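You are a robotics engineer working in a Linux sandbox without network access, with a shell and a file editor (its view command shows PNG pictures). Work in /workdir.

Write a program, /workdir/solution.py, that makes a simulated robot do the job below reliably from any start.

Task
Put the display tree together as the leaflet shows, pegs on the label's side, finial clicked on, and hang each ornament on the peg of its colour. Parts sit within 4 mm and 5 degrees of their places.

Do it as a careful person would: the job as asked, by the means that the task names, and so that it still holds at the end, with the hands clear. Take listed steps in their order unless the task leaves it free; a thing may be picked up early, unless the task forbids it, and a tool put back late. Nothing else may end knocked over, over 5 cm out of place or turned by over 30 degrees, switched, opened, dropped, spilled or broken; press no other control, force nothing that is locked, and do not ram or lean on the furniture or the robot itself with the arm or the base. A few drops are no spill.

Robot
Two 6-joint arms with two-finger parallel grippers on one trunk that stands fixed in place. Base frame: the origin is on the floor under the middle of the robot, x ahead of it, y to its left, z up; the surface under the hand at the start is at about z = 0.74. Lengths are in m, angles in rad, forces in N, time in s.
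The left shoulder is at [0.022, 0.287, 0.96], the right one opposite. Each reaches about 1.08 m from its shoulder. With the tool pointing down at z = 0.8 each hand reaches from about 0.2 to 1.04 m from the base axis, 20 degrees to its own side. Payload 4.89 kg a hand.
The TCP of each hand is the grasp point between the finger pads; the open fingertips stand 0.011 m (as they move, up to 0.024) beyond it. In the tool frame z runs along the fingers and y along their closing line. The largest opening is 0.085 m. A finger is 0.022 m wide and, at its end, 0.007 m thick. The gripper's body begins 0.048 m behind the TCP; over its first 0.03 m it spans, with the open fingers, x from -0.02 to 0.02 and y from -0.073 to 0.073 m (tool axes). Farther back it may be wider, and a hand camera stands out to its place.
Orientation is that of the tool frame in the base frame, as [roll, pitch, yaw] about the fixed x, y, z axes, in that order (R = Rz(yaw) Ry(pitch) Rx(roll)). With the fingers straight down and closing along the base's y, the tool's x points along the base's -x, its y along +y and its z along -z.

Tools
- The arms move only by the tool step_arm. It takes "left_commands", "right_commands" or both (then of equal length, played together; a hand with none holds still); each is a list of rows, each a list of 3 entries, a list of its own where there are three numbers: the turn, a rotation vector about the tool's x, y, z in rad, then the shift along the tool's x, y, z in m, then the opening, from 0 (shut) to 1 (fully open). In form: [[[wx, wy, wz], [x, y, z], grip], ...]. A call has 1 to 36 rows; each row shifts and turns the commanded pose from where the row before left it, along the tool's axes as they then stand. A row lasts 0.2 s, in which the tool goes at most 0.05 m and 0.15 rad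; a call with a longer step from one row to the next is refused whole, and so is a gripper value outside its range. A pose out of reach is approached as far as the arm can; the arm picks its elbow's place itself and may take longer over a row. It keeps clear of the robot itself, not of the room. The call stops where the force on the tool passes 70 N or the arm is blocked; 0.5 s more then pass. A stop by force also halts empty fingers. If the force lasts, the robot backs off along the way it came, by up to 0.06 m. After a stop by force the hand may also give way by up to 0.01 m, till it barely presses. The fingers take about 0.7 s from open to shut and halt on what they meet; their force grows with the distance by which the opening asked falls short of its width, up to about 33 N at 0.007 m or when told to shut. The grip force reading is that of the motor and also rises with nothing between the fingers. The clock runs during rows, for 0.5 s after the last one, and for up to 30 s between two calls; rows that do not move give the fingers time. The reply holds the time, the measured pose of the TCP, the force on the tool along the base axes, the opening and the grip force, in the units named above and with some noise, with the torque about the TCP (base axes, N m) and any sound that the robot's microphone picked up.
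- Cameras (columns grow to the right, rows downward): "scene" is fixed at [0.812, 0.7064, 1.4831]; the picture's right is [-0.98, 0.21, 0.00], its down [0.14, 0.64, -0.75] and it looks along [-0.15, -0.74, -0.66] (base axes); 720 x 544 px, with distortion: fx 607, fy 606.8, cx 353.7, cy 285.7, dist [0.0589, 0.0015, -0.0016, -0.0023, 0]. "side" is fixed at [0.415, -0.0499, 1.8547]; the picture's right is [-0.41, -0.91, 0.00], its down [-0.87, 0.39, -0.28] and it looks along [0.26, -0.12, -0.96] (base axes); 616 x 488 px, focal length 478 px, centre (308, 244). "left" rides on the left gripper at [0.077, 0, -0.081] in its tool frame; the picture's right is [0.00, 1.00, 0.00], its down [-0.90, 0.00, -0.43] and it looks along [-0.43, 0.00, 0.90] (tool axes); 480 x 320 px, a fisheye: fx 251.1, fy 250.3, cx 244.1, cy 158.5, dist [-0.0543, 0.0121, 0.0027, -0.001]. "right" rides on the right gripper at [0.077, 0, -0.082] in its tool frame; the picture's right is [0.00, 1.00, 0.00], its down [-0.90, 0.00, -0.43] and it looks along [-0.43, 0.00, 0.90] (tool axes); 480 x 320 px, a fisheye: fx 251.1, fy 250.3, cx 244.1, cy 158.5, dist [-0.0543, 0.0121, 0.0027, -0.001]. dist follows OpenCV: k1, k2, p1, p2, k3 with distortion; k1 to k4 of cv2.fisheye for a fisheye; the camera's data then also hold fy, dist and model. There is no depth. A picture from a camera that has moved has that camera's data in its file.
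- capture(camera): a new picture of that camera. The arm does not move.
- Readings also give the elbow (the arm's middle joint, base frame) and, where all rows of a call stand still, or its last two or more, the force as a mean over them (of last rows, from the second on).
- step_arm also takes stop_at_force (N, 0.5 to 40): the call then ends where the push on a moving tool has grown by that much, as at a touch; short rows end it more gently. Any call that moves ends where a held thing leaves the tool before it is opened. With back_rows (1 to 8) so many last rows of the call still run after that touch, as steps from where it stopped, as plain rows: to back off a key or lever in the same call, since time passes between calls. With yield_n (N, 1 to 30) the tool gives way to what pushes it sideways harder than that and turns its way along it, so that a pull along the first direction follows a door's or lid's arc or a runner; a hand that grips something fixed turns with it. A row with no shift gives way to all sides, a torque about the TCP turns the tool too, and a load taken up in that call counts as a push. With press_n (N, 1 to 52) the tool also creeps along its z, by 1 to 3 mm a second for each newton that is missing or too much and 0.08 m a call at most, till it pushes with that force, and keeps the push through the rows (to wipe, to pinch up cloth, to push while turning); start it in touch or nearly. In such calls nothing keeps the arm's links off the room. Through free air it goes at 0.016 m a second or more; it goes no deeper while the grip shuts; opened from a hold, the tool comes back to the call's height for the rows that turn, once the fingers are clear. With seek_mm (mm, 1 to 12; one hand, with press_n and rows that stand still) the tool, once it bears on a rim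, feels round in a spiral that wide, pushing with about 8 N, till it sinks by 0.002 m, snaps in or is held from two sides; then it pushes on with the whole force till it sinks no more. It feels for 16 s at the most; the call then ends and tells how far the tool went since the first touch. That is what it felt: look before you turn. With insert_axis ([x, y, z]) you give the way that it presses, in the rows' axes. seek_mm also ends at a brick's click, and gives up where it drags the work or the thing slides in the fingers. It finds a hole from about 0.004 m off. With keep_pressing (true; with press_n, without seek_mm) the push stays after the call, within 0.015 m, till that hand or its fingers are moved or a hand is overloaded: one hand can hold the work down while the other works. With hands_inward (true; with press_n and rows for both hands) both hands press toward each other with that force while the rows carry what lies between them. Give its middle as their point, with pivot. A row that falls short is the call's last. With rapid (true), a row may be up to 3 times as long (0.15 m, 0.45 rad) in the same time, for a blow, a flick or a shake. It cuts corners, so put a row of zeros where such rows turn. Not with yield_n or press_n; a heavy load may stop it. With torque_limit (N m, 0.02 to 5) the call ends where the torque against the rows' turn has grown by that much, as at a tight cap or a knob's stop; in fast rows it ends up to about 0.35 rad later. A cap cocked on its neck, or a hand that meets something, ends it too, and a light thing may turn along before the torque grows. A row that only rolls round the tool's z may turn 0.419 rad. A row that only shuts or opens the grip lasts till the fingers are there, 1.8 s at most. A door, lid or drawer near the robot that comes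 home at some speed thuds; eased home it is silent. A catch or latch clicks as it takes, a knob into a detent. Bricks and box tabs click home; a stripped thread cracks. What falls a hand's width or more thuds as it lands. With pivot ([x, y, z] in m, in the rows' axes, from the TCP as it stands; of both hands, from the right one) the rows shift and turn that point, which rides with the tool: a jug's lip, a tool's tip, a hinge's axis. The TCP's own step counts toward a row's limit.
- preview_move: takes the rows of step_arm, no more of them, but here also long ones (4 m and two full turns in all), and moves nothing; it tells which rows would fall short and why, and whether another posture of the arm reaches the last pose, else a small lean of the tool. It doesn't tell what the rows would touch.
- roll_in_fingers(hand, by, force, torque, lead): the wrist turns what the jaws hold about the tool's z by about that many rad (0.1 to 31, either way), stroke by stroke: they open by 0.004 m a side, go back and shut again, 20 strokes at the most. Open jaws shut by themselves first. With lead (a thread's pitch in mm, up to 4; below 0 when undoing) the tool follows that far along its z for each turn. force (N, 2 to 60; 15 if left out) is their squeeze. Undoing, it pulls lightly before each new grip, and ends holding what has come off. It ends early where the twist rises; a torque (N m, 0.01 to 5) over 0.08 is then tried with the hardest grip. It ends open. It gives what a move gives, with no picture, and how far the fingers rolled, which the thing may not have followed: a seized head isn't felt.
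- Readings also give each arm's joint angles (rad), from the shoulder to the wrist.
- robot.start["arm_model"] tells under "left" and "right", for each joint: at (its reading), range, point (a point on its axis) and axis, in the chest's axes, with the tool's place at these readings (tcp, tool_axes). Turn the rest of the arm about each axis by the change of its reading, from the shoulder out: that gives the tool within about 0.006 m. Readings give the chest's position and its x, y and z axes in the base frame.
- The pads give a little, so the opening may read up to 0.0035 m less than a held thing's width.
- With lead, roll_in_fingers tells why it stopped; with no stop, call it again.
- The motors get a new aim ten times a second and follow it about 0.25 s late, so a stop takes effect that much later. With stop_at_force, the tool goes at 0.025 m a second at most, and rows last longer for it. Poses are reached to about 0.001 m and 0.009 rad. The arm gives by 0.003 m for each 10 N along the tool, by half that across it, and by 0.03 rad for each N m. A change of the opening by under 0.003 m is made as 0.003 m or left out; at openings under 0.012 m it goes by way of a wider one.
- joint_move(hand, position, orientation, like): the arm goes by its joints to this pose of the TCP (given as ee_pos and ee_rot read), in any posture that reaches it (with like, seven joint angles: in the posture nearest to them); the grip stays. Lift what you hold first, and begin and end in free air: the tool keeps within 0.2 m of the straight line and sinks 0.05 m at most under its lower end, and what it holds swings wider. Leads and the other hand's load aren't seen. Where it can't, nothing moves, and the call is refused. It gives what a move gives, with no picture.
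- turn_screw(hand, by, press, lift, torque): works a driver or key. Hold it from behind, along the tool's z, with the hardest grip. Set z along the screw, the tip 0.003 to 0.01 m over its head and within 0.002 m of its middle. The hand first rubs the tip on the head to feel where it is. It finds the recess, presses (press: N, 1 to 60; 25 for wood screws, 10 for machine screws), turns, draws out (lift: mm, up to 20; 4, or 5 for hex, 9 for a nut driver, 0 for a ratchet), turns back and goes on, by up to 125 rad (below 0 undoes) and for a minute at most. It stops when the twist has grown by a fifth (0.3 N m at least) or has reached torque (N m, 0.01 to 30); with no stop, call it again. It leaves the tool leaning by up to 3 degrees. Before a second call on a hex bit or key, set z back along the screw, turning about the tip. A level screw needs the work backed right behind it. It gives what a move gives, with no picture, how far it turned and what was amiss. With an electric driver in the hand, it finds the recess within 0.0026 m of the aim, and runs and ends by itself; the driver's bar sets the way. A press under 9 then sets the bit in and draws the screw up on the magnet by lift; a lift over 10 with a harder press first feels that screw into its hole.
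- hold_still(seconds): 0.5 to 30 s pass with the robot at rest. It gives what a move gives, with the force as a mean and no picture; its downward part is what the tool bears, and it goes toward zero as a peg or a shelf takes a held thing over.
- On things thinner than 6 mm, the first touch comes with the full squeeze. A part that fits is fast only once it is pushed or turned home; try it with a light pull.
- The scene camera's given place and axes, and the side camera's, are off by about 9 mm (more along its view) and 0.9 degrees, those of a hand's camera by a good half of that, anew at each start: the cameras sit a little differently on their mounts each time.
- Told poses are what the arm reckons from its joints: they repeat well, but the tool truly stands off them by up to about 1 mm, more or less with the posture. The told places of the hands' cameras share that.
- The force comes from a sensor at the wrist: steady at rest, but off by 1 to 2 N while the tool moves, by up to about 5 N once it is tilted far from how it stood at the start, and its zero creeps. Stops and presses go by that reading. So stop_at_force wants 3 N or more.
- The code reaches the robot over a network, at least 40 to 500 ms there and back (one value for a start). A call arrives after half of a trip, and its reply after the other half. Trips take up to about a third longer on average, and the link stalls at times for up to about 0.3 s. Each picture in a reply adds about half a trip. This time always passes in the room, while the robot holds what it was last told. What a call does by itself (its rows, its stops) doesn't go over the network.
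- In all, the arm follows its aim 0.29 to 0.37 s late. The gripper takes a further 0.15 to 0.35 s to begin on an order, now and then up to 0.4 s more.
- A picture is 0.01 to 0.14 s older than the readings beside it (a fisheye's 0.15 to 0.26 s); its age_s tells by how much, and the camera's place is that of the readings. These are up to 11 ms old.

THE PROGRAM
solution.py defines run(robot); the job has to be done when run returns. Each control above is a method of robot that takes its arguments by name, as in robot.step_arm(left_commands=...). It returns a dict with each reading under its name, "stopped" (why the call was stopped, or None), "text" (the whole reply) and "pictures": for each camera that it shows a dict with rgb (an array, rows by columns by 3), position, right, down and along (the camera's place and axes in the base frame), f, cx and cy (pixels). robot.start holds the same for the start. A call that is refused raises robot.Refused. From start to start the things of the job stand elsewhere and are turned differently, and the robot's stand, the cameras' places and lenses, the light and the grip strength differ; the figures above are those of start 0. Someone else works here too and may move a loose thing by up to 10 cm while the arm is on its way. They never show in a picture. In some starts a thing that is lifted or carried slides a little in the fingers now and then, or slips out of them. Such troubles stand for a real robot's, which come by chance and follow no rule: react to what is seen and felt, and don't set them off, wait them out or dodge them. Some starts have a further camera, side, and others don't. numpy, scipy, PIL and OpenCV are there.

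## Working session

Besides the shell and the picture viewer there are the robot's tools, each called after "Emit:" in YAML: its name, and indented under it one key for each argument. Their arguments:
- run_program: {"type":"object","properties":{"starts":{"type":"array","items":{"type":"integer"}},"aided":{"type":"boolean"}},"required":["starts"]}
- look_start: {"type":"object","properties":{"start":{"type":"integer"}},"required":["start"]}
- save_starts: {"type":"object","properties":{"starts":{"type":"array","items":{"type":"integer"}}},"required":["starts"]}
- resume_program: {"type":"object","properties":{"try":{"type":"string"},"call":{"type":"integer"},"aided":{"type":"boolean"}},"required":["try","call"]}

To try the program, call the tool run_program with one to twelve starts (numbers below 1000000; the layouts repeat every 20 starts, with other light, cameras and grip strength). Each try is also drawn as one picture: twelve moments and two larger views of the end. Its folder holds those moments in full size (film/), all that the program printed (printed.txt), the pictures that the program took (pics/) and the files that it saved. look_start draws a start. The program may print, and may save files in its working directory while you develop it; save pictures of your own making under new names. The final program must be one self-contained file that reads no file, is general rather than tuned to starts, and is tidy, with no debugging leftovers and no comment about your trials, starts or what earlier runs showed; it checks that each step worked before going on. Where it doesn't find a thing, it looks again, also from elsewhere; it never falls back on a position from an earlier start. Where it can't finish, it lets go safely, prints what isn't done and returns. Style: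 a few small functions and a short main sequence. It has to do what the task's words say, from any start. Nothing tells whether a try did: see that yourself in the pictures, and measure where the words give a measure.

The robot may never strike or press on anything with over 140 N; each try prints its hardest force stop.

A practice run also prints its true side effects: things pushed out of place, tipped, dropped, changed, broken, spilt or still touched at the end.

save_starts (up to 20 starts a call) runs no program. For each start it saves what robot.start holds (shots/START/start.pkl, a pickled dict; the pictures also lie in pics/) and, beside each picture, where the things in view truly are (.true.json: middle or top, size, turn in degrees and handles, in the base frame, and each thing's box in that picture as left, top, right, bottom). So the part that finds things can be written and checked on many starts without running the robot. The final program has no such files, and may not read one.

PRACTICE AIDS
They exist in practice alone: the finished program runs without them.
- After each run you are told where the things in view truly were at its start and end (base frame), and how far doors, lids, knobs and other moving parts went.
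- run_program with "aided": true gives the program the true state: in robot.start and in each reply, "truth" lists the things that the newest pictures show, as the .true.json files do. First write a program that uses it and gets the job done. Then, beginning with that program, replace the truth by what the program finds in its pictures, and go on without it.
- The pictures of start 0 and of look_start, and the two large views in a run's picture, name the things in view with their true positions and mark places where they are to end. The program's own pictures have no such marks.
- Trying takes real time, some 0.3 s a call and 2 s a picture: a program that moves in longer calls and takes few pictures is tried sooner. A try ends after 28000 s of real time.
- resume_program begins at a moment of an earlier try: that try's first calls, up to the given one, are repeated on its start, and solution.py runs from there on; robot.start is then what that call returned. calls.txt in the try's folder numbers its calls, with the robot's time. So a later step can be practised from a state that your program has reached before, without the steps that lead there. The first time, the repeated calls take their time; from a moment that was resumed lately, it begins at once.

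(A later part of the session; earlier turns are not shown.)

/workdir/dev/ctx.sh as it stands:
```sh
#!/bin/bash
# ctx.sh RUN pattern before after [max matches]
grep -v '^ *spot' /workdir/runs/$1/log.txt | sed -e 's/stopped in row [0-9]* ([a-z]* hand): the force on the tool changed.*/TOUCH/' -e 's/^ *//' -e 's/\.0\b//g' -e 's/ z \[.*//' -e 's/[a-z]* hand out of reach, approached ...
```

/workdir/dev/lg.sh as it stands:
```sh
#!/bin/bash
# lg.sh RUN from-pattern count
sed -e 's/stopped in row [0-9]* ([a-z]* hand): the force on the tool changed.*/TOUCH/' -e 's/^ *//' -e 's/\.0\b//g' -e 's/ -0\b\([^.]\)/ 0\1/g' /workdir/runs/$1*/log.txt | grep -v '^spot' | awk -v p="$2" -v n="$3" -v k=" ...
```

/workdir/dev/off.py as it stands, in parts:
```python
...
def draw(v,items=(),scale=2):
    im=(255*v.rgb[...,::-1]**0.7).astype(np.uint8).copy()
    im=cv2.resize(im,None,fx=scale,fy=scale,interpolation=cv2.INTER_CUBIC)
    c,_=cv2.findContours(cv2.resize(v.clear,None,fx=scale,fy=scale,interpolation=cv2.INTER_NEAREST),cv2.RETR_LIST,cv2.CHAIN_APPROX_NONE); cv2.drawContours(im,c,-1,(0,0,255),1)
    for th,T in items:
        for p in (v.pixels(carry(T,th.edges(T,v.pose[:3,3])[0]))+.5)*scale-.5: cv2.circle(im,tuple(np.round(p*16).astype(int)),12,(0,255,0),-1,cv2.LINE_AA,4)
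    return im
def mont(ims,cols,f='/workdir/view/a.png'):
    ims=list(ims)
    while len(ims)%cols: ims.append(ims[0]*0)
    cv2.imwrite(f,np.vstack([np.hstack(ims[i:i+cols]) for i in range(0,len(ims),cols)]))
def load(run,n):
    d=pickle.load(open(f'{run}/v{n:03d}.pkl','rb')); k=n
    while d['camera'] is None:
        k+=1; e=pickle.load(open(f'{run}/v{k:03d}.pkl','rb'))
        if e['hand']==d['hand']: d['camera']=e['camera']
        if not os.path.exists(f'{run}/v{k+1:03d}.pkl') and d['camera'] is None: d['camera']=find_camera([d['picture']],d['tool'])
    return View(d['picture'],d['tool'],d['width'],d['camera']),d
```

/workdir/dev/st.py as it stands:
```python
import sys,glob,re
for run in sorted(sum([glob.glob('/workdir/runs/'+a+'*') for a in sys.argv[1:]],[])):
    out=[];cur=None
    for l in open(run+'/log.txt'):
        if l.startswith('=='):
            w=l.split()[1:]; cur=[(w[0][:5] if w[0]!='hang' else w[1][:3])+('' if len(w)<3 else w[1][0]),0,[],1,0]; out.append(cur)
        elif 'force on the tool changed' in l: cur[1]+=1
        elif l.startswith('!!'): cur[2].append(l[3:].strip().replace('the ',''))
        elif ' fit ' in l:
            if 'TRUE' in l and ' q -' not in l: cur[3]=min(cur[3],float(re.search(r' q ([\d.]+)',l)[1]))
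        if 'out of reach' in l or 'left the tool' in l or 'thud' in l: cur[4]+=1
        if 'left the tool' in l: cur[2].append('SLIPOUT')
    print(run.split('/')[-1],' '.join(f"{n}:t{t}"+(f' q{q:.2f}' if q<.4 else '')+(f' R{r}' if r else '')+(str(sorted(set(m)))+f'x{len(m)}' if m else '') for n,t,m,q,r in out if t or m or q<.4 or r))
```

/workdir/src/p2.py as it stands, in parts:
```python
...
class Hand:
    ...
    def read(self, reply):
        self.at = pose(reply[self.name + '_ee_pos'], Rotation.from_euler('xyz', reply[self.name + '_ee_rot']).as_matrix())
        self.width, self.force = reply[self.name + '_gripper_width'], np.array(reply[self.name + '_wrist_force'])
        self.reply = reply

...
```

Emit:
run_program:
  starts: [25,36,39,40,41,42,48,50,53,54,56,59]
  aided: true

```text
start 25: the program ran to its end; ended at 1106 s after 434 calls; force stops 0; side effects: none; picture: runs/024_start25/film.png
truly, at the start (base frame, m): tree foot middle [0.935, -0.055, 0.755], turned -97.0 degrees; stepped mast middle [0.805, 0.188, 0.755], turned -89.0 degrees; red ornament middle [0.663, -0.415, 0.749], turned -90.0 degrees; orange ornament middle [0.752, -0.343, 0.749], turned 66.0 degrees; yellow ornament middle [0.663, -0.334, 0.749], turned -86.0 degrees; green ornament middle [0.858, -0.457, 0.744], turned -168.0 degrees; long peg arm middle [0.722, 0.159, 0.753], turned -89.0 degrees; blue ornament middle [0.663, -0.255, 0.749], turned -91.0 degrees; purple ornament middle [0.663, -0.494, 0.749], turned -86.0 degrees; pink ornament middle [0.852, -0.278, 0.748], turned 118.0 degrees; short peg arm middle [0.648, 0.158, 0.753], turned -89.0 degrees; gold finial middle [0.775, -0.124, 0.756], turned -179.0 degrees; ornament tray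 middle [0.715, -0.375, 0.744], turned -90.0 degrees; stick tray middle [0.726, 0.159, 0.744], turned -89.0 degrees
truly, at the end (base frame, m): tree foot middle [0.771, -0.099, 0.755], turned 3.0 degrees; stepped mast middle [0.771, -0.1, 0.86], turned -87.0 degrees; red ornament middle [0.643, -0.134, 0.833], turned 7.0 degrees; orange ornament middle [0.729, -0.129, 0.833], turned -1.0 degrees; yellow ornament middle [0.815, -0.124, 0.834], turned 14.0 degrees; green ornament middle [0.844, -0.437, 0.749], turned 35.0 degrees; long peg arm middle [0.771, -0.115, 0.861], turned 3.0 degrees; blue ornament middle [0.686, -0.133, 0.922], turned 11.0 degrees; purple ornament middle [0.772, -0.126, 0.923], turned 5.0 degrees; pink ornament middle [0.858, -0.121, 0.923], turned 3.0 degrees; short peg arm middle [0.771, -0.115, 0.951], turned 3.0 degrees; gold finial middle [0.77, -0.1, 0.976], turned -179.0 degrees
Trying again: row 1 steps farther than a row can; nothing moved
Trying again: row 1 steps farther than a row can; nothing moved
Trying again: row 1 steps farther than a row can; nothing moved
Trying again: row 1 steps farther than a row can; nothing moved
Trying again: row 1 steps farther than a row can; nothing moved
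Trying again: row 1 steps farther than a row can; nothing moved
Trying again: row 1 steps farther than a row can; nothing moved
Trying again: row 1 steps farther than a row can; nothing moved
Trying again: row 1 steps farther than a row can; nothing moved
Trying again: the foot is not to be seen
Trying again: row 1 steps farther than a row can; nothing moved
Trying again: the right hand did not get through
Not on the tree: green

start 36: the program ran to its end; ended at 847 s after 325 calls; force stops 0; side effects: none; picture: runs/024_start36/film.png
truly, at the start (base frame, m): tree foot middle [0.936, -0.048, 0.755], turned -30.0 degrees; stepped mast middle [0.85, 0.253, 0.755], turned -90.0 degrees; red ornament middle [0.693, -0.378, 0.749], turned -93.0 degrees; orange ornament middle [0.792, -0.343, 0.749], turned -96.0 degrees; yellow ornament middle [0.697, -0.297, 0.749], turned -89.0 degrees; green ornament middle [0.82, -0.244, 0.749], turned 46.0 degrees; long peg arm middle [0.767, 0.225, 0.753], turned -90.0 degrees; blue ornament middle [0.701, -0.218, 0.749], turned -94.0 degrees; purple ornament middle [0.689, -0.457, 0.749], turned -89.0 degrees; pink ornament middle [0.777, -0.46, 0.749], turned -81.0 degrees; short peg arm middle [0.693, 0.225, 0.753], turned -90.0 degrees; gold finial middle [0.85, 0.095, 0.761], turned 90.0 degrees; stick tray middle [0.77, 0.225, 0.744], turned -90.0 degrees; ornament tray middle [0.747, -0.34, 0.744], turned -93.0 degrees; yellow fabric paint middle [0.76, 0.45, 0.779], turned -60.0 degrees; pink fabric paint middle [0.76, 0.515, 0.779], turned -75.0 degrees
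truly, at the end (base frame, m): tree foot middle [0.775, -0.031, 0.755], turned 0.0 degrees; stepped mast middle [0.775, -0.031, 0.86], turned 180.0 degrees; red ornament middle [0.646, -0.058, 0.834], turned 9.0 degrees; orange ornament middle [0.732, -0.059, 0.834], turned 0.0 degrees; yellow ornament middle [0.818, -0.058, 0.834], turned 9.0 degrees; green ornament middle [0.904, -0.06, 0.834], turned 0.0 degrees; long peg arm middle [0.775, -0.046, 0.861], turned 0.0 degrees; blue ornament middle [0.689, -0.057, 0.923], turned -5.0 degrees; purple ornament middle [0.775, -0.058, 0.923], turned 1.0 degrees; pink ornament middle [0.861, -0.057, 0.923], turned 1.0 degrees; short peg arm middle [0.775, -0.047, 0.951], turned 0.0 degrees; gold finial middle [0.775, -0.031, 0.975], turned 90.0 degrees
Trying again: the long arm is no longer there
The tree is done.

start 39: the program ran to its end; ended at 907 s after 341 calls; force stops 0; side effects: none; picture: runs/024_start39/film.png
truly, at the start (base frame, m): tree foot middle [0.943, -0.044, 0.755], turned -67.0 degrees; stepped mast middle [0.8, 0.204, 0.755], turned -90.0 degrees; red ornament middle [0.668, -0.408, 0.749], turned -87.0 degrees; orange ornament middle [0.851, -0.321, 0.748], turned 125.0 degrees; yellow ornament middle [0.664, -0.327, 0.749], turned -83.0 degrees; green ornament middle [0.749, -0.315, 0.749], turned 18.0 degrees; long peg arm middle [0.716, 0.175, 0.753], turned -90.0 degrees; blue ornament middle [0.66, -0.248, 0.749], turned -89.0 degrees; purple ornament middle [0.672, -0.487, 0.749], turned -84.0 degrees; pink ornament middle [0.851, -0.457, 0.749], turned 107.0 degrees; short peg arm middle [0.642, 0.175, 0.753], turned -90.0 degrees; gold finial middle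 [0.775, -0.057, 0.756], turned 154.0 degrees; ornament tray middle [0.718, -0.365, 0.744], turned -87.0 degrees; stick tray middle [0.72, 0.175, 0.744], turned -90.0 degrees; yellow fabric paint middle [0.71, 0.4, 0.779], turned -60.0 degrees
truly, at the end (base frame, m): tree foot middle [0.774, -0.078, 0.755], turned 3.0 degrees; stepped mast middle [0.774, -0.079, 0.86], turned -177.0 degrees; red ornament middle [0.647, -0.112, 0.834], turned 10.0 degrees; orange ornament middle [0.732, -0.11, 0.834], turned -3.0 degrees; yellow ornament middle [0.818, -0.104, 0.834], turned 12.0 degrees; green ornament middle [0.904, -0.099, 0.833], turned 3.0 degrees; long peg arm middle [0.775, -0.094, 0.861], turned 3.0 degrees; blue ornament middle [0.69, -0.111, 0.923], turned -5.0 degrees; purple ornament middle [0.776, -0.105, 0.923], turned 5.0 degrees; pink ornament middle [0.862, -0.101, 0.923], turned 5.0 degrees; short peg arm middle [0.775, -0.094, 0.951], turned 3.0 degrees; gold finial middle [0.774, -0.079, 0.975], turned 154.0 degrees
The tree is done.

start 40: the program ran to its end; ended at 869 s after 327 calls; force stops 0; side effects: none; picture: runs/024_start40/film.png
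truly, at the start (base frame, m): tree foot middle [0.868, -0.092, 0.755], turned 81.0 degrees; stepped mast middle [0.723, 0.211, 0.755], turned -92.0 degrees; red ornament middle [0.613, -0.365, 0.749], turned -90.0 degrees; orange ornament middle [0.801, -0.369, 0.748], turned 97.0 degrees; yellow ornament middle [0.613, -0.284, 0.749], turned -86.0 degrees; green ornament middle [0.725, -0.207, 0.749], turned -127.0 degrees; long peg arm middle [0.639, 0.185, 0.753], turned -92.0 degrees; blue ornament middle [0.613, -0.205, 0.749], turned -91.0 degrees; purple ornament middle [0.613, -0.444, 0.749], turned -86.0 degrees; pink ornament middle [0.71, -0.405, 0.749], turned -94.0 degrees; short peg arm middle [0.565, 0.187, 0.753], turned -92.0 degrees; gold finial middle [0.729, -0.049, 0.756], turned -126.0 degrees; ornament tray middle [0.665, -0.325, 0.744], turned -90.0 degrees; stick tray middle [0.643, 0.185, 0.744], turned -92.0 degrees
truly, at the end (base frame, m): tree foot middle [0.759, -0.069, 0.755], turned 2.0 degrees; stepped mast middle [0.759, -0.069, 0.86], turned 2.0 degrees; red ornament middle [0.631, -0.1, 0.834], turned 9.0 degrees; orange ornament middle [0.717, -0.101, 0.834], turned 1.0 degrees; yellow ornament middle [0.803, -0.095, 0.834], turned 2.0 degrees; green ornament middle [0.889, -0.092, 0.833], turned 2.0 degrees; long peg arm middle [0.76, -0.085, 0.861], turned 2.0 degrees; blue ornament middle [0.674, -0.1, 0.923], turned 1.0 degrees; purple ornament middle [0.76, -0.097, 0.923], turned 2.0 degrees; pink ornament middle [0.846, -0.095, 0.923], turned 6.0 degrees; short peg arm middle [0.76, -0.085, 0.951], turned 2.0 degrees; gold finial middle [0.759, -0.069, 0.976], turned -127.0 degrees; fabric paint caddy middle [0.575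, 0.52, 0.753], turned -90.0 degrees
The tree is done.

start 41: the program ran to its end; ended at 884 s after 317 calls; force stops 0; side effects: none; picture: runs/024_start41/film.png
truly, at the start (base frame, m): tree foot middle [0.846, 0.052, 0.755], turned -96.0 degrees; stepped mast middle [0.7, 0.254, 0.755], turned -90.0 degrees; red ornament middle [0.546, -0.387, 0.749], turned -86.0 degrees; orange ornament middle [0.75, -0.197, 0.744], turned -5.0 degrees; yellow ornament middle [0.54, -0.306, 0.749], turned -82.0 degrees; green ornament middle [0.63, -0.227, 0.749], turned 136.0 degrees; long peg arm middle [0.616, 0.225, 0.753], turned -90.0 degrees; blue ornament middle [0.533, -0.227, 0.749], turned -87.0 degrees; purple ornament middle [0.552, -0.466, 0.749], turned -82.0 degrees; pink ornament middle [0.766, -0.403, 0.744], turned -105.0 degrees; short peg arm middle [0.542, 0.225, 0.753], turned -90.0 degrees; gold finial middle [0.7, 0.095, 0.761], turned 90.0 degrees; ornament tray middle [0.595, -0.343, 0.744], turned -86.0 degrees; stick tray middle [0.62, 0.225, 0.744], turned -90.0 degrees; leaflet middle [1.035, -0.338, 0.873], turned -100.0 degrees; yellow fabric paint middle [0.61, 0.45, 0.779], turned -60.0 degrees
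truly, at the end (base frame, m): tree foot middle [0.708, -0.029, 0.755], turned 4.0 degrees; stepped mast middle [0.708, -0.029, 0.86], turned -175.0 degrees; red ornament middle [0.582, -0.067, 0.833], turned 13.0 degrees; orange ornament middle [0.667, -0.06, 0.834], turned 15.0 degrees; yellow ornament middle [0.753, -0.053, 0.834], turned 13.0 degrees; green ornament middle [0.839, -0.046, 0.834], turned 5.0 degrees; long peg arm middle [0.709, -0.045, 0.861], turned 5.0 degrees; blue ornament middle [0.625, -0.065, 0.923], turned 5.0 degrees; purple ornament middle [0.71, -0.055, 0.923], turned 6.0 degrees; pink ornament middle [0.796, -0.051, 0.923], turned 14.0 degrees; short peg arm middle [0.709, -0.045, 0.951], turned 5.0 degrees; gold finial middle [0.708, -0.029, 0.975], turned 91.0 degrees; fabric paint caddy middle [0.525, 0.52, 0.753], turned -90.0 degrees; yellow fabric paint middle [0.61, 0.45, 0.779], turned -60.0 degrees; pink fabric paint middle [0.61, 0.515, 0.779], turned -75.0 degrees; ornament tray middle [0.595, -0.343, 0.744], turned -86.0 degrees
The tree is done.

start 42: the program ran to its end; ended at 1217 s after 499 calls; force stops 0; side effects: none; picture: runs/024_start42/film.png
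truly, at the start (base frame, m): tree foot middle [0.804, -0.042, 0.755], turned 10.0 degrees; stepped mast middle [0.696, 0.252, 0.755], turned -88.0 degrees; red ornament middle [0.56, -0.355, 0.749], turned -90.0 degrees; orange ornament middle [0.745, -0.277, 0.748], turned 141.0 degrees; yellow ornament middle [0.56, -0.274, 0.749], turned -86.0 degrees; green ornament middle [0.657, -0.235, 0.749], turned -92.0 degrees; long peg arm middle [0.614, 0.221, 0.753], turned -88.0 degrees; blue ornament middle [0.56, -0.195, 0.749], turned -91.0 degrees; purple ornament middle [0.561, -0.434, 0.749], turned -86.0 degrees; pink ornament middle [0.661, -0.456, 0.75], turned -147.0 degrees; short peg arm middle [0.54, 0.219, 0.753], turned -88.0 degrees; gold finial middle [0.66, -0.111, 0.756], turned -98.0 degrees; ornament tray middle [0.612, -0.315, 0.744], turned -90.0 degrees; stick tray middle [0.617, 0.221, 0.744], turned -88.0 degrees
truly, at the end (base frame, m): tree foot middle [0.75, -0.033, 0.755], turned 1.0 degrees; stepped mast middle [0.749, -0.033, 0.86], turned -179.0 degrees; red ornament middle [0.62, -0.064, 0.833], turned 10.0 degrees; orange ornament middle [0.706, -0.063, 0.833], turned 8.0 degrees; yellow ornament middle [0.792, -0.061, 0.834], turned 8.0 degrees; green ornament middle [0.878, -0.06, 0.834], turned 1.0 degrees; long peg arm middle [0.749, -0.049, 0.861], turned 1.0 degrees; blue ornament middle [0.663, -0.063, 0.923], turned -7.0 degrees; purple ornament middle [0.749, -0.061, 0.924], turned 3.0 degrees; pink ornament middle [0.724, -0.633, 0.755], turned -37.0 degrees; short peg arm middle [0.749, -0.049, 0.951], turned 0.0 degrees; gold finial middle [0.749, -0.034, 0.975], turned -99.0 degrees; fabric paint caddy middle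 [0.525, 0.52, 0.753], turned -90.0 degrees; yellow fabric paint middle [0.61, 0.45, 0.779], turned -60.0 degrees; pink fabric paint middle [0.61, 0.515, 0.779], turned -75.0 degrees
Trying again: the green is no longer there
Trying again: the right hand did not get through
Trying again: the pink is not to be seen
Trying again: the pink is not to be seen
Trying again: the foot is not to be seen
Trying again: the pink is not to be seen
Trying again: the pink is not to be seen
Trying again: the pink is not to be seen
Trying again: the pink is not to be seen
Trying again: the pink is not to be seen
Trying again: the foot is not to be seen
Trying again: the pink is not to be seen
Trying again: the pink is not to be seen
Not on the tree: pink

start 48: the program ran to its end; ended at 888 s after 308 calls; force stops 0; side effects: none; picture: runs/024_start48/film.png
truly, at the start (base frame, m): tree foot middle [0.784, -0.123, 0.755], turned 2.0 degrees; stepped mast middle [0.668, 0.167, 0.755], turned -90.0 degrees; red ornament middle [0.56, -0.43, 0.749], turned -96.0 degrees; orange ornament middle [0.642, -0.467, 0.749], turned 91.0 degrees; yellow ornament middle [0.568, -0.35, 0.749], turned -92.0 degrees; green ornament middle [0.668, -0.321, 0.749], turned -98.0 degrees; long peg arm middle [0.585, 0.139, 0.753], turned -90.0 degrees; blue ornament middle [0.576, -0.271, 0.749], turned -97.0 degrees; purple ornament middle [0.552, -0.509, 0.749], turned -92.0 degrees; pink ornament middle [0.744, -0.47, 0.748], turned 114.0 degrees; short peg arm middle [0.511, 0.14, 0.753], turned -90.0 degrees; gold finial middle [0.668, 0.009, 0.761], turned 90.0 degrees; ornament tray middle [0.616, -0.395, 0.744], turned -96.0 degrees; stick tray middle [0.588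, 0.139, 0.744], turned -90.0 degrees
truly, at the end (base frame, m): tree foot middle [0.677, -0.113, 0.755], turned 2.0 degrees; stepped mast middle [0.677, -0.113, 0.86], turned -178.0 degrees; red ornament middle [0.549, -0.145, 0.834], turned 10.0 degrees; orange ornament middle [0.635, -0.142, 0.834], turned 7.0 degrees; yellow ornament middle [0.721, -0.14, 0.834], turned 7.0 degrees; green ornament middle [0.807, -0.136, 0.834], turned 2.0 degrees; long peg arm middle [0.678, -0.129, 0.861], turned 2.0 degrees; blue ornament middle [0.592, -0.144, 0.923], turned -6.0 degrees; purple ornament middle [0.678, -0.14, 0.923], turned 7.0 degrees; pink ornament middle [0.764, -0.139, 0.923], turned 11.0 degrees; short peg arm middle [0.677, -0.129, 0.951], turned 2.0 degrees; gold finial middle [0.677, -0.113, 0.975], turned 75.0 degrees; fabric paint caddy middle [0.525, 0.47, 0.753], turned -90.0 degrees; yellow fabric paint middle [0.61, 0.4, 0.779], turned -60.0 degrees; pink fabric paint middle [0.61, 0.465, 0.779], turned -75.0 degrees; orange fabric paint middle [0.61, 0.53, 0.779], turned -90.0 degrees
The tree is done.

start 50: the program ran to its end; ended at 919 s after 346 calls; force stops 0; side effects: none; picture: runs/024_start50/film.png
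truly, at the start (base frame, m): tree foot middle [0.823, -0.149, 0.755], turned -89.0 degrees; stepped mast middle [0.717, 0.149, 0.755], turned -89.0 degrees; red ornament middle [0.569, -0.474, 0.749], turned -90.0 degrees; orange ornament middle [0.671, -0.372, 0.749], turned -127.0 degrees; yellow ornament middle [0.569, -0.394, 0.749], turned -86.0 degrees; green ornament middle [0.797, -0.496, 0.744], turned 149.0 degrees; long peg arm middle [0.635, 0.119, 0.753], turned -89.0 degrees; blue ornament middle [0.57, -0.315, 0.749], turned -91.0 degrees; purple ornament middle [0.569, -0.554, 0.749], turned -87.0 degrees; pink ornament middle [0.652, -0.528, 0.749], turned -2.0 degrees; short peg arm middle [0.561, 0.117, 0.753], turned -89.0 degrees; gold finial middle [0.825, -0.011, 0.756], turned -38.0 degrees; ornament tray middle [0.622, -0.435, 0.744], turned -90.0 degrees; stick tray middle [0.638, 0.119, 0.744], turned -89.0 degrees; yellow fabric paint middle [0.66, 0.35, 0.779], turned -60.0 degrees
truly, at the end (base frame, m): tree foot middle [0.757, -0.133, 0.755], turned 1.0 degrees; stepped mast middle [0.757, -0.133, 0.86], turned -179.0 degrees; red ornament middle [0.628, -0.162, 0.834], turned 11.0 degrees; orange ornament middle [0.714, -0.161, 0.834], turned 7.0 degrees; yellow ornament middle [0.8, -0.161, 0.834], turned 1.0 degrees; green ornament middle [0.886, -0.158, 0.834], turned 1.0 degrees; long peg arm middle [0.756, -0.149, 0.861], turned 1.0 degrees; blue ornament middle [0.671, -0.162, 0.923], turned -8.0 degrees; purple ornament middle [0.757, -0.16, 0.923], turned 1.0 degrees; pink ornament middle [0.843, -0.159, 0.923], turned 3.0 degrees; short peg arm middle [0.756, -0.149, 0.951], turned 1.0 degrees; gold finial middle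 [0.756, -0.134, 0.976], turned -38.0 degrees; fabric paint caddy middle [0.575, 0.42, 0.753], turned -90.0 degrees
Trying again: the green is no longer there
The tree is done.

start 53: the program ran to its end; ended at 888 s after 335 calls; force stops 0; side effects: none; picture: runs/024_start53/film.png
truly, at the start (base frame, m): tree foot middle [0.823, -0.094, 0.755], turned -8.0 degrees; stepped mast middle [0.785, 0.199, 0.755], turned -88.0 degrees; red ornament middle [0.67, -0.449, 0.749], turned -90.0 degrees; orange ornament middle [0.782, -0.412, 0.749], turned 14.0 degrees; yellow ornament middle [0.67, -0.369, 0.749], turned -86.0 degrees; green ornament middle [0.808, -0.316, 0.75], turned -123.0 degrees; long peg arm middle [0.703, 0.167, 0.753], turned -87.0 degrees; blue ornament middle [0.67, -0.29, 0.749], turned -91.0 degrees; purple ornament middle [0.67, -0.529, 0.749], turned -86.0 degrees; pink ornament middle [0.791, -0.502, 0.749], turned -99.0 degrees; short peg arm middle [0.629, 0.163, 0.753], turned -87.0 degrees; gold finial middle [0.859, 0.015, 0.756], turned 89.0 degrees; stick tray middle [0.707, 0.167, 0.744], turned -87.0 degrees; ornament tray middle [0.722, -0.409, 0.744], turned -90.0 degrees; yellow fabric paint middle [0.71, 0.4, 0.779], turned -60.0 degrees; pink fabric paint middle [0.71, 0.465, 0.779], turned -75.0 degrees
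truly, at the end (base frame, m): tree foot middle [0.718, -0.085, 0.755], turned 2.0 degrees; stepped mast middle [0.718, -0.085, 0.86], turned -178.0 degrees; red ornament middle [0.59, -0.119, 0.833], turned 12.0 degrees; orange ornament middle [0.676, -0.115, 0.833], turned 2.0 degrees; yellow ornament middle [0.762, -0.113, 0.834], turned 2.0 degrees; green ornament middle [0.847, -0.109, 0.834], turned 2.0 degrees; long peg arm middle [0.718, -0.101, 0.861], turned 2.0 degrees; blue ornament middle [0.633, -0.115, 0.923], turned -2.0 degrees; purple ornament middle [0.719, -0.111, 0.923], turned 3.0 degrees; pink ornament middle [0.805, -0.109, 0.923], turned 10.0 degrees; short peg arm middle [0.718, -0.101, 0.951], turned 2.0 degrees; gold finial middle [0.718, -0.086, 0.975], turned 29.0 degrees
The tree is done.

start 54: the program ran to its end; ended at 1094 s after 369 calls; force stops 0; side effects: none; picture: runs/024_start54/film.png
truly, at the start (base frame, m): tree foot middle [0.735, -0.054, 0.755], turned 177.0 degrees; stepped mast middle [0.7, 0.253, 0.755], turned -90.0 degrees; red ornament middle [0.563, -0.365, 0.749], turned -90.0 degrees; orange ornament middle [0.667, -0.459, 0.75], turned -151.0 degrees; yellow ornament middle [0.563, -0.284, 0.749], turned -86.0 degrees; green ornament middle [0.688, -0.198, 0.75], turned -80.0 degrees; long peg arm middle [0.617, 0.225, 0.753], turned -90.0 degrees; blue ornament middle [0.563, -0.205, 0.749], turned -91.0 degrees; purple ornament middle [0.563, -0.444, 0.749], turned -86.0 degrees; pink ornament middle [0.758, -0.31, 0.744], turned 1.0 degrees; short peg arm middle [0.543, 0.225, 0.753], turned -90.0 degrees; gold finial middle [0.772, 0.067, 0.756], turned 133.0 degrees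; ornament tray middle [0.615, -0.325, 0.744], turned -90.0 degrees; stick tray middle [0.62, 0.225, 0.744], turned -90.0 degrees; leaflet middle [1.014, -0.29, 0.873], turned -104.0 degrees
truly, at the end (base frame, m): tree foot middle [0.679, -0.035, 0.755], turned 5.0 degrees; stepped mast middle [0.679, -0.035, 0.86], turned -85.0 degrees; red ornament middle [0.553, -0.074, 0.833], turned 8.0 degrees; orange ornament middle [0.639, -0.066, 0.834], turned 13.0 degrees; yellow ornament middle [0.725, -0.059, 0.833], turned 6.0 degrees; green ornament middle [0.81, -0.051, 0.833], turned 5.0 degrees; long peg arm middle [0.681, -0.051, 0.861], turned 5.0 degrees; blue ornament middle [0.596, -0.071, 0.923], turned 0.0 degrees; purple ornament middle [0.681, -0.062, 0.923], turned 7.0 degrees; pink ornament middle [0.767, -0.056, 0.923], turned 5.0 degrees; short peg arm middle [0.68, -0.051, 0.951], turned 5.0 degrees; gold finial middle [0.679, -0.035, 0.975], turned 163.0 degrees; fabric paint caddy middle [0.525, 0.52, 0.753], turned -90.0 degrees; yellow fabric paint middle [0.61, 0.45, 0.779], turned -60.0 degrees; pink fabric paint middle [0.61, 0.515, 0.779], turned -75.0 degrees
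The tree is done.

start 56: the program ran to its end; ended at 874 s after 330 calls; force stops 0; side effects: none; picture: runs/024_start56/film.png
truly, at the start (base frame, m): tree foot middle [0.936, -0.048, 0.755], turned -30.0 degrees; stepped mast middle [0.85, 0.254, 0.755], turned -90.0 degrees; red ornament middle [0.693, -0.377, 0.749], turned -93.0 degrees; orange ornament middle [0.792, -0.343, 0.749], turned -96.0 degrees; yellow ornament middle [0.697, -0.297, 0.749], turned -89.0 degrees; green ornament middle [0.82, -0.244, 0.749], turned 46.0 degrees; long peg arm middle [0.766, 0.225, 0.753], turned -90.0 degrees; blue ornament middle [0.701, -0.218, 0.749], turned -94.0 degrees; purple ornament middle [0.69, -0.457, 0.749], turned -89.0 degrees; pink ornament middle [0.777, -0.46, 0.749], turned -81.0 degrees; short peg arm middle [0.692, 0.225, 0.753], turned -90.0 degrees; gold finial middle [0.85, 0.095, 0.761], turned 90.0 degrees; ornament tray middle [0.748, -0.34, 0.744], turned -93.0 degrees; stick tray middle [0.77, 0.225, 0.744], turned -90.0 degrees
truly, at the end (base frame, m): tree foot middle [0.777, -0.032, 0.755], turned 1.0 degrees; stepped mast middle [0.776, -0.033, 0.86], turned -179.0 degrees; red ornament middle [0.648, -0.061, 0.834], turned 13.0 degrees; orange ornament middle [0.734, -0.061, 0.833], turned 1.0 degrees; yellow ornament middle [0.82, -0.062, 0.833], turned 8.0 degrees; green ornament middle [0.906, -0.058, 0.833], turned 4.0 degrees; long peg arm middle [0.777, -0.048, 0.861], turned 1.0 degrees; blue ornament middle [0.69, -0.061, 0.923], turned -6.0 degrees; purple ornament middle [0.777, -0.059, 0.923], turned 2.0 degrees; pink ornament middle [0.863, -0.056, 0.923], turned 1.0 degrees;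 short peg arm middle [0.776, -0.048, 0.951], turned 1.0 degrees; gold finial middle [0.776, -0.033, 0.976], turned 91.0 degrees
Trying again: the left hand did not get through
The tree is done.

start 59: the program ran to its end; ended at 929 s after 349 calls; force stops 0; side effects: none; picture: runs/024_start59/film.png
truly, at the start (base frame, m): tree foot middle [0.943, -0.045, 0.755], turned -67.0 degrees; stepped mast middle [0.8, 0.203, 0.755], turned -90.0 degrees; red ornament middle [0.668, -0.408, 0.749], turned -87.0 degrees; orange ornament middle [0.85, -0.322, 0.748], turned 125.0 degrees; yellow ornament middle [0.664, -0.327, 0.749], turned -83.0 degrees; green ornament middle [0.749, -0.316, 0.749], turned 18.0 degrees; long peg arm middle [0.717, 0.175, 0.753], turned -90.0 degrees; blue ornament middle [0.66, -0.248, 0.749], turned -89.0 degrees; purple ornament middle [0.671, -0.487, 0.749], turned -84.0 degrees; pink ornament middle [0.851, -0.457, 0.749], turned 107.0 degrees; short peg arm middle [0.643, 0.175, 0.753], turned -90.0 degrees; gold finial middle [0.775, -0.057, 0.756], turned 154.0 degrees; ornament tray middle [0.718, -0.365, 0.744], turned -87.0 degrees; stick tray middle [0.72, 0.175, 0.744], turned -90.0 degrees; yellow fabric paint middle [0.71, 0.4, 0.779], turned -60.0 degrees
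truly, at the end (base frame, m): tree foot middle [0.776, -0.078, 0.755], turned 4.0 degrees; stepped mast middle [0.775, -0.078, 0.86], turned -176.0 degrees; red ornament middle [0.648, -0.114, 0.833], turned 16.0 degrees; orange ornament middle [0.734, -0.108, 0.834], turned 4.0 degrees; yellow ornament middle [0.819, -0.101, 0.834], turned 4.0 degrees; green ornament middle [0.905, -0.098, 0.834], turned 4.0 degrees; long peg arm middle [0.776, -0.094, 0.861], turned 4.0 degrees; blue ornament middle [0.691, -0.113, 0.923], turned 1.0 degrees; purple ornament middle [0.777, -0.104, 0.923], turned 4.0 degrees; pink ornament middle [0.863, -0.1, 0.923], turned 7.0 degrees; short peg arm middle [0.776, -0.094, 0.951], turned 4.0 degrees; gold finial middle [0.775, -0.078, 0.975], turned 154.0 degrees
Trying again: the orange is no longer there
The tree is done.
```

```bash
cd /workdir; python3 dev/st.py 024 | sed 's/ \(clear\|stand\|mountl\|mounts\):t1\( q0...\)\?//g; s/ click:t2//'; dev/lg.sh 024_start25 "== hang green" 18 | sed 's/ z \[.*//' | tail -12; grep -n -i -m3 'refus' runs/024_start25/calls.txt | cut -c1-300; dev/ctx.sh 024_start42 '!! the right' 8 8;  dev/ctx.sh 024_start56 '!! the left' 5 8
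```

```text
024_start25 move_:t0 R2 gre:t0 R6 ora:t0 q0.36 pin:t0 q0.26 blu:t0 q0.33 look_l:t0 R5['SLIPOUT', 'right hand did not get through']x2
024_start36 R2 move_:t0 R2['long arm is no longer there']x1 pin:t1
024_start39 R2 move_:t0 R2 pin:t1 R1
024_start40 pur:t1
024_start41
024_start420 gre:t0 q0.01['green is no longer there']x1 pin:t0 R1['SLIPOUT', 'right hand did not get through']x2 pur:t1 blu:t0 q0.29 q0.03
024_start48
024_start50 gre:t1 q0.03['green is no longer there']x1 pur:t1
024_start53 gre:t1
024_start54 gre:t1 ora:t1 pin:t1
024_start56 R2 move_:t0 R2 yel:t0 q0.27 R1['SLIPOUT', 'left hand did not get through']x2
024_start59 R2 move_:t0 R2 ora:t0 q0.05['orange is no longer there']x1 pin:t1
331 r [859.1 -440.6 1049.2|92.9 1.6 -168.1] off  F [-1.1, -0.4, 0.5] w 77.3 roll 78
333 r [859.1 -440.6 1049.1|92.9 1.6 -168.1] off  F [-1, 0, 0.7] w 77.3 roll 78
334 r [858.9 -440.7 1052|92.9 1.6 -168.2] off (0.7 5.4 56.7|-0.1 0 0) F [-0.9, 0.3, -0.1] w 77.3 roll 78 right hand out of reach, approached as far as the arm can: row 1 (row 1: joint 3 at its end (1 is at the 
339 r [854.7 -428.5 1049.8|179.9 0 -179.7] off (-0 -0.1 0.2|0.3 0 0.1) F [-0.9, 0.3, 0.2] w 77.3 roll -10
fit v33 green [854.5 -447.3 751.8|-78.8 0 -0] moved (0.1 -0.2 -0.2|-0 0 1.2) q 0.83 TRUE [0.858, -0.457, 0.744] yaw -168 tilt 0
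fit v33 orange [760.8 -345.6 752.2|158.6 0 -0] moved (0 0.3 0.2|-0 0 -1.4) q 0.67 TRUE [0.752, -0.343, 0.749] yaw 66 tilt 0
fit v33 pink [859.4 -272.9 751.8|-151.1 0 -0] moved (-0.1 0.1 -0.2|-0 0 -1.1) q 0.67 TRUE [0.852, -0.278, 0.748] yaw 118 tilt 6
346 r [859.1 -441.4 1049.3|92.4 1.9 -168] off  F [-0.6, 0, 0.8] w 77.3 roll 78
348 r [859.1 -441.4 1049.3|92.4 1.9 -168] off  F [-0.7, 0, 0.6] w 77.3 roll 78
348 r [859.6 -441.4 1052.5|92.4 2 -168.4] off (0.9 5.9 55.7|-0.4 -0.1 0) F [-1.4, -0.2, 0.4] w 77.3 roll 78 right hand out of reach, approached as far as the arm can: row 1 (row 1: joint 3 at its end (1 is at t
353 r [853.9 -428.2 1049.4|-179.9 -0.1 179.9] off (0.6 0.2 0.6|-0.1 0.1 -0.1) F [-1.2, -0.2, -0.1] w 77.3 roll -10
fit v34 green [854.5 -447.2 752|-78.5 0 -0] moved (-0.1 0 0|-0 0 1.5) q 0.82 TRUE [0.858, -0.457, 0.744] yaw -168 tilt 0
697 r [657.1 -435.3 827.2|-97.2 -23.9 -179.7] off (1.4 -0.8 -0.6|0.1 -0.1 0.5) F [0.7, 0.8, 0.2] w 58.3 roll -88
fit v68 pink [655.2 -447.7 752|-56.3 -1.1 -0.8] moved (0.5 0.1 -0.1|-0.8 -1.1 0.3) q 0.89 TRUE [0.661, -0.456, 0.75] yaw -147 tilt 2
701 r [657.6 -434.8 782|-96.7 -25 -179.6] off (1 -1 -1|0.1 -0.4 0.4) F [0.6, 0.8, 0.4] w 58.3 roll -88
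fit v69 pink [655.5 -447.7 752.3|-56.1 -1.5 -1] moved (0.1 0.3 0.3|-0.2 -0.4 0.1) q 0.82 TRUE [0.661, -0.456, 0.75] yaw -147 tilt 2
704 r [657.5 -435 767.2|-96.7 -25.5 -179.8] off (1.4 -0.7 -0.9|-0.2 -0.3 0.4) F [0.6, 0.2, 0.7] w 58.3 roll -87
706 r [657.6 -434.5 768.4|-96.7 -25.7 -179.7] off  F [0.6, 0.6, 3.6] w 48 roll -87
708 r [657.6 -434.6 807.1|-96.7 -25.7 -179.7] off (-0.5 -0 1.2|-0 -0 -0) F [0.4, 0.8, -0.2] w 48 roll -87
711 r [641.4 -378.7 1018.4|-122.3 -21.7 -179.6] off (100.5 -76.6 -211.5|15 -2.2 -34.7) F [0.4, 0.5, 0.3] w 0 roll -57 heard: thud stopped in row 14 (right hand): the held thing left the tool; the comm
!! the right hand did not get through
713 r [641.4 -378.7 1018.5|-122.3 -21.7 -179.6] off  F [0.5, 0.6, 0.2] w 0 roll -57
716 r [641.4 -378.7 1018.5|-122.3 -21.7 -179.6] off  F [0.3, 0.6, 0.2] w 44.9 roll -57
717 r [647 -369.3 1076.7|-122.3 -21.7 -179.6] off (0.3 0.1 -0.3|-0 0 0) F [0.4, 0.4, 0.1] w 44.9 roll -56
721 r [634.8 -368.5 1050.2|-179.9 -0.1 179.7] off (0.2 0.3 -0.2|-0.3 0.1 -0.1) F [0, 0.2, 0.5] w 44.9 roll -9
724 r [739.8 -320 1050|-179.9 -0.1 179.7] off (0.2 0 0|-0.3 0.1 -0.1) F [0.2, 0.6, 0.3] w 44.9 roll -3
728 r [549.7 -320.3 1050.2|-179.8 -0.1 179.7] off (0.3 -0.3 -0.2|-0.3 0.1 -0.2) F [0.7, -0.1, 0.4] w 44.9 roll -4
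732 r [719.7 -79.8 1050.6|-179.9 0.1 179.9] off (0.3 0.2 -0.6|-0.1 -0.1 -0.1) F [0.1, 0.1, 0.4] w 44.9 roll 17
735 r [549.7 -80.5 1050.5|-179.9 0.3 179.8] off (0.3 -0.5 -0.5|-0.2 -0.3 -0.1) F [0.5, 0.1, 0.6] w 44.9 roll 22

526 l [708.8 252.7 785.9|-89.7 -44.8 -179.9] off (-0.7 -0.8 -0.3|0.2 0.1 -0.1) F [-2.5, -0.3, 0.2] w 38.5 roll 74
fit v57 short arm [708 225.2 760.6|-89.9 0.3 0] moved (-0.2 -0.2 0|0 -0 -0.1) q 0.96 TRUE [0.692, 0.225, 0.753] yaw -90 tilt 0
528 l [709.1 253.2 771.1|-89.7 -44.8 -179.9] off (-0.8 -1.2 -0.6|0.3 0.1 -0.2) F [-1.8, -0.5, 0] w 38.5 roll 74
531 l [709.2 253.1 771.3|-90.2 -44.8 -179.9] off  F [-1.7, 0, 0.3] w 28.1 roll 73
532 l [709 253 811.4|-90.2 -44.8 -179.9] off (-0.5 -1.1 -0.7|-0.1 0.1 0.2) F [-2.7, -0.4, 0.7] w 0 roll 73 stopped in row 4 (left hand): the held thing left the tool; the commanded pose is now the mea
!! the left hand did not get through
534 l [709 253.1 811.2|-90.2 -44.8 -179.9] off  F [-2.8, -0.7, 0.5] w 0 roll 73
536 l [709 253.1 811.2|-90.2 -44.8 -179.9] off  F [-2.9, -0.9, 0.5] w 45.1 roll 73
538 l [708.7 274.3 862.6|-90.2 -44.8 -179.8] off (-0.2 0.3 -0.1|0.1 0 -0) F [-1.8, -0.2, 0] w 45.1 roll 70
544 l [751.9 -34.1 1018.5|-179.8 19.9 -179.8] off (0.2 0.5 0|0.1 0.1 -0.2) F [-0.1, 0.1, 0.9] w 85.1 roll 25
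550 l [773.7 -6.3 1019.1|90.1 20.1 -179.9] off (0.4 -0.1 -0.7|0.1 -0.1 -0.1) F [-0.7, 0.2, 0.4] w 85.1 roll -73
fit v59 foot [776.5 -32.7 769.5|0.5 -0 -0.1] moved (-0.3 -0.4 0.1|0.1 -0 -0.2) q 0.59 TRUE [0.777, -0.032, 0.755] yaw 1 tilt 0
fit v59 mast [776.4 -31 852.3|128.5 -88.4 -128.1] moved (-0.2 -0.6 -2.2|-0.1 0.6 -0.4) q 0.18 TRUE [0.776, -0.032, 0.86] yaw -179 tilt 0
fit v59 mast [776.7 -31 852.3|98.7 -88.7 -98.6] moved (-0.1 -0.7 -0.3|-0.4 -0.1 -0.4) q 0.31 TRUE [0.776, -0.032, 0.86] yaw -179 tilt 0
```

```bash
cd /workdir; grep -n 'spot.* foot' runs/024_start42/log.txt runs/024_start25/log.txt | tail -12 | cut -c1-150; python3 - <<'E'
exec(open('/workdir/dev/off.py').read())
run='runs/024_start42'
ims=[cv2.resize(draw(load(run,n)[0],(),1),None,fx=1.3,fy=1.3) for n in (70,71,73)]
a=cv2.imread(sorted(glob.glob(run+'/film/*'))[-1]); ims.append(cv2.resize(a[:480],(624,416)))
mont(ims,2)
E
```

```text
runs/024_start42/log.txt:616:      spot v136 foot [741.6 -31.8 770.0|175.0 0.0 0.0] s 0.11
runs/024_start42/log.txt:621:      spot v140 foot [745.0 -35.0 770.0|0.0 0.0 0.0] s 0.13
runs/024_start25/log.txt:43:      spot v4 foot [937.5 -55.0 770.0|85.0 0.0 0.0] s 0.20
runs/024_start25/log.txt:44:      spot v5 foot [937.5 -55.0 770.0|85.0 0.0 0.0] s 0.31
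runs/024_start25/log.txt:45:      spot v6 foot [940.0 -55.0 770.0|85.0 0.0 0.0] s 0.31
runs/024_start25/log.txt:90:      spot v11 foot [938.2 -54.7 770.0|85.0 0.0 0.0] s 0.34
runs/024_start25/log.txt:118:      spot v17 foot [937.3 -55.8 770.0|85.0 0.0 0.0] s 0.30
runs/024_start25/log.txt:135:      spot v20 foot [888.7 -113.5 770.0|115.0 0.0 0.0] s 0.29
runs/024_start25/log.txt:154:      spot v23 foot [772.9 -99.8 770.0|5.0 0.0 0.0] s 0.31
runs/024_start25/log.txt:229:      spot v35 foot [771.4 -100.3 770.0|5.0 0.0 0.0] s 0.20
runs/024_start25/log.txt:589:      spot v102 foot [768.1 -98.9 770.0|0.0 0.0 0.0] s 0.13
runs/024_start25/log.txt:593:      spot v105 foot [770.0 -100.0 770.0|5.0 0.0 0.0] s 0.14
```

View /workdir/view/a.png

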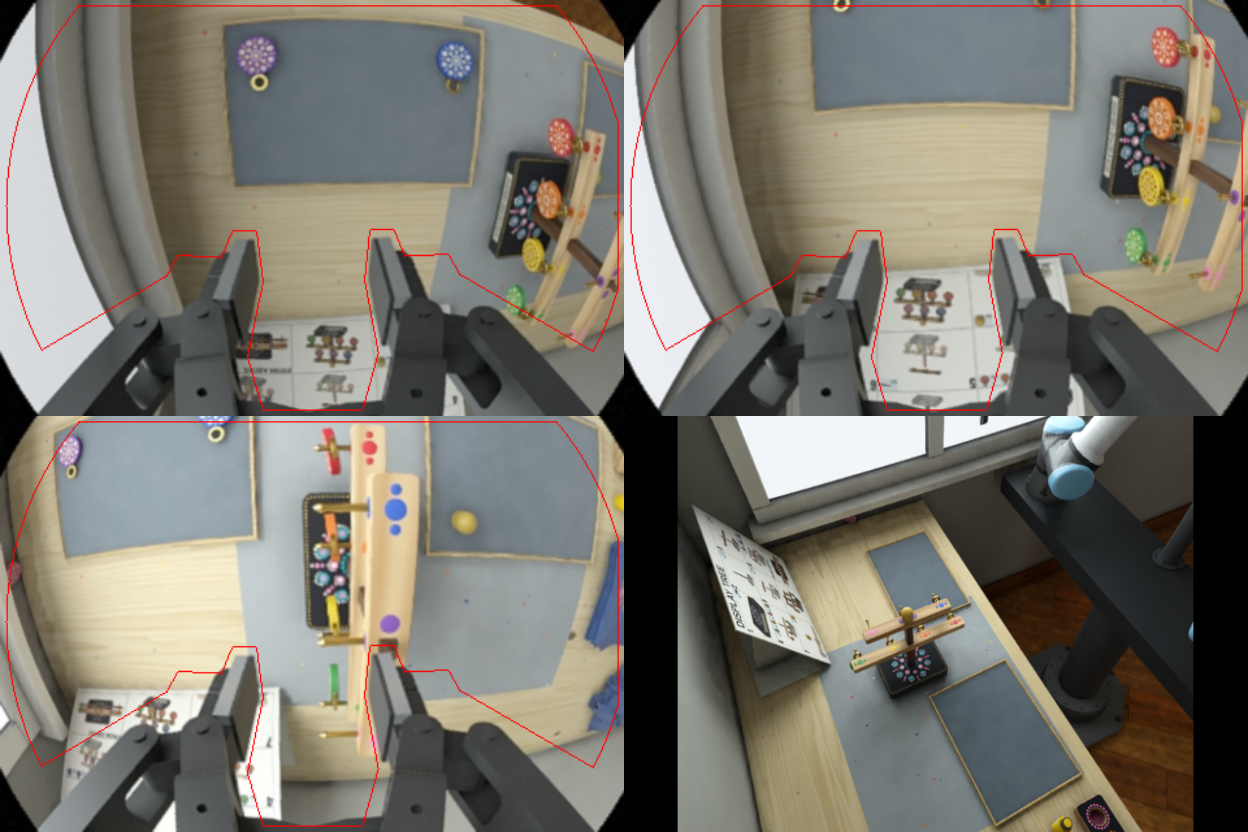

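```bash
cd /workdir; dev/ctx.sh 024_start25 'left the tool' 9 1; dev/ctx.sh 024_start54 'hang pink' 0 22 | grep -v 'fit.*\(blue\|purple\)'
```

```text
fit v112 green [855.2 -447.3 751.9|-78.9 -0 -0] moved (0.3 0.2 -0.1|-0 -0 1.1) q 0.85 TRUE [0.858, -0.457, 0.744] yaw -168 tilt 0
1069 r [860.2 -439.9 827.1|61.1 12.1 179.8] off (-0.4 0.8 0|-0.2 -0.1 0.1) F [-0.2, 0.8, 0.2] w 58.4 roll 112
fit v113 green [856.5 -447.6 748.4|-77.8 -1 0.4] moved (0.5 1.2 -3.5|0.5 -1 1.1) q 0.78 TRUE [0.858, -0.457, 0.744] yaw -168 tilt 0
1073 r [860.7 -440.5 779.7|61.9 12.9 179] off (-1.5 0.7 -0.9|0 -0.4 0) F [0.1, 1.6, 0.7] w 58.4 roll 111
fit v114 green [855.9 -448.7 747.9|-77.6 -0.5 0.3] moved (0.9 -0.8 -0.5|-0.1 0.6 0.2) q 0.79 TRUE [0.858, -0.457, 0.744] yaw -168 tilt 0
1075 r [860.7 -442.1 766.2|61.9 12.4 179.3] off (-2 1.4 -2.8|-0.1 -0.2 0.4) F [0.1, 2.9, 4.8] w 58.8 roll 111
1077 r [860.3 -442 766.2|62.1 12.4 179.5] off  F [-1.4, 2.5, 6.3] w 47.9 roll 111
1079 r [859.7 -441.7 803.4|62.1 12.4 179.5] off (0.5 -1.1 2.7|0.2 -0.1 -0.2) F [-0.3, 1.6, -0.6] w 47.9 roll 111
1080 r [860.7 -442 806.7|62 12.3 179] off (-0 -0 -0.5|-0.3 0.1 -0.1) F [-0.4, 1.6, -1.1] w 47.9 roll 111
1084 r [828.5 -427.6 1020|120.6 3.1 -171.4] off (65.3 -28.3 -254.9|-19.3 -9.7 -158.1) F [-0.5, 0.7, 0.2] w 0 roll 52 heard: thud stopped in row 17 (right hand): the held thing left the tool; the comma
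!! the right hand did not get through

== hang pink
814 l [380.6 419.7 1131.7|-179.9 -0.3 179.9] off (-0.6 -0.3 -1.7|-0.1 0.3 -0.1) F [0.5, -0.5, 0] w 44.5 roll -24
818 r [756.1 -319.4 1050.8|-179.9 0.2 179.8] off (1.3 0 -0.8|-0.2 -0.2 -0.1) F [-0.5, -0.4, 0] w 85 roll -3
fit v73 pink [758.7 -319.6 752.5|90.6 0 -0] moved (-0.1 -1.3 0.5|-0 0 0.6) q 0.82 TRUE [0.758, -0.31, 0.744] yaw 1 tilt 0
827 r [762.9 -310.8 828.6|60.4 11.6 -179.9] off (0.2 -0.7 -1|0.2 0.4 0.2) F [-0.3, -0.8, 0.5] w 58.5 roll 122
fit v74 pink [757.3 -321.1 748.1|91.5 -0.3 -0.1] moved (-1.5 1.5 -4.5|-0.1 -0.3 0.9) q 0.80 TRUE [0.758, -0.31, 0.744] yaw 1 tilt 0
832 r [761.2 -311.9 778.6|61.4 11.6 -179.9] off (0.6 -0.9 -0.5|0.1 0.1 0.1) F [0.3, -0.9, 0.6] w 58.5 roll 120
fit v75 pink [756.9 -321.1 747.4|91.4 -0.2 0] moved (0 0.4 -0.7|0.2 0.1 -0.1) q 0.76 TRUE [0.758, -0.31, 0.744] yaw 1 tilt 0
834 r [761 -312.2 764.9|61.4 11.7 -179.8] off (-0 -0.7 -2.4|0.1 0.2 0) F [-0.3, -0.7, 1.3] w 58.5 roll 120 TOUCH
837 r [761.1 -312.3 765.2|61.4 11.7 -179.8] off  F [-0.2, -1.2, 2.9] w 47.6 roll 120
839 r [760.7 -312.1 805.2|61.4 11.7 -179.9] off (-0.1 -0.3 -0.3|-0.1 -0 -0) F [0, -0.6, -0.2] w 47.6 roll 120
846 r [777.2 -117.5 933.1|40.5 -52.4 -125.1] off (-0.4 -0.1 -0.1|0.2 0.1 0.1) F [0.6, -0.7, 0.5] w 47.6 roll 84
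fit v76 pink [770.9 -102.1 921.5|91.3 -79.3 3.5] moved (-0.1 0 0|-0.1 0.3 -0.2) q 0.64 TRUE [0.771, -0.096, 0.932] yaw 5 tilt 79
fit v76 pink [770.9 -102.1 921.7|88.5 -78.4 6.3] moved (0.1 0 0.1|-0.1 1.1 -0.8) q 0.70 TRUE [0.771, -0.096, 0.932] yaw 5 tilt 79
fit v76 short arm [679 -35.1 957.4|5.2 -0.2 1.2] moved (-0.6 -0.1 -1.2|-0 -0.5 0.5) q 0.67 TRUE [0.681, -0.05, 0.951] yaw 5 tilt 0
848 r [776.7 -106.6 930.3|41.6 -53.1 -125.8] off (0.1 -0.2 0.1|0.1 -0.1 0.1) F [0.8, -0.7, 0.2] w 47.6 roll 84
852 r [774.9 -82.3 929.1|41.6 -53.1 -125.9] off (0.5 -0.1 -0.6|-0 -0.1 0) F [0.7, -0.5, 0.7] w 47.6 roll 88
fit v77 pink [768.6 -66.9 917.4|95.5 -79.1 -0.3] moved (-0.1 0 -0|-0.1 0.2 -0.1) q 0.67 TRUE [0.769, -0.061, 0.928] yaw 5 tilt 79
fit v77 pink [768.3 -66.6 917.1|95.7 -77.9 -0.8] moved (-0.3 0.3 -0.4|-0.3 1.4 -0.1) q 0.70 TRUE [0.769, -0.061, 0.928] yaw 5 tilt 79
fit v77 short arm [678.5 -34.7 957.2|5.3 0 1.2] moved (-0.4 0.4 -0.2|-0 0.2 0.1) q 0.68 TRUE [0.681, -0.05, 0.951] yaw 5 tilt 0
856 r [774.4 -82.1 925.3|41.6 -53.1 -125.9] off (-0.2 0.2 -0.5|-0.3 -0.1 0) F [0.8, -0.3, 0.9] w 47.6 roll 88
858 r [774.5 -82.1 925.2|41.1 -53.4 -125.2] off  F [0.8, -0.5, 0.7] w 63.6 roll 87
860 r [789.5 -155.5 953.5|41 -53.4 -125.2] off (0 -0.2 -0.5|-0.1 0.3 0) F [0.8, -0.3, 0.5] w 63.6 roll 77
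```

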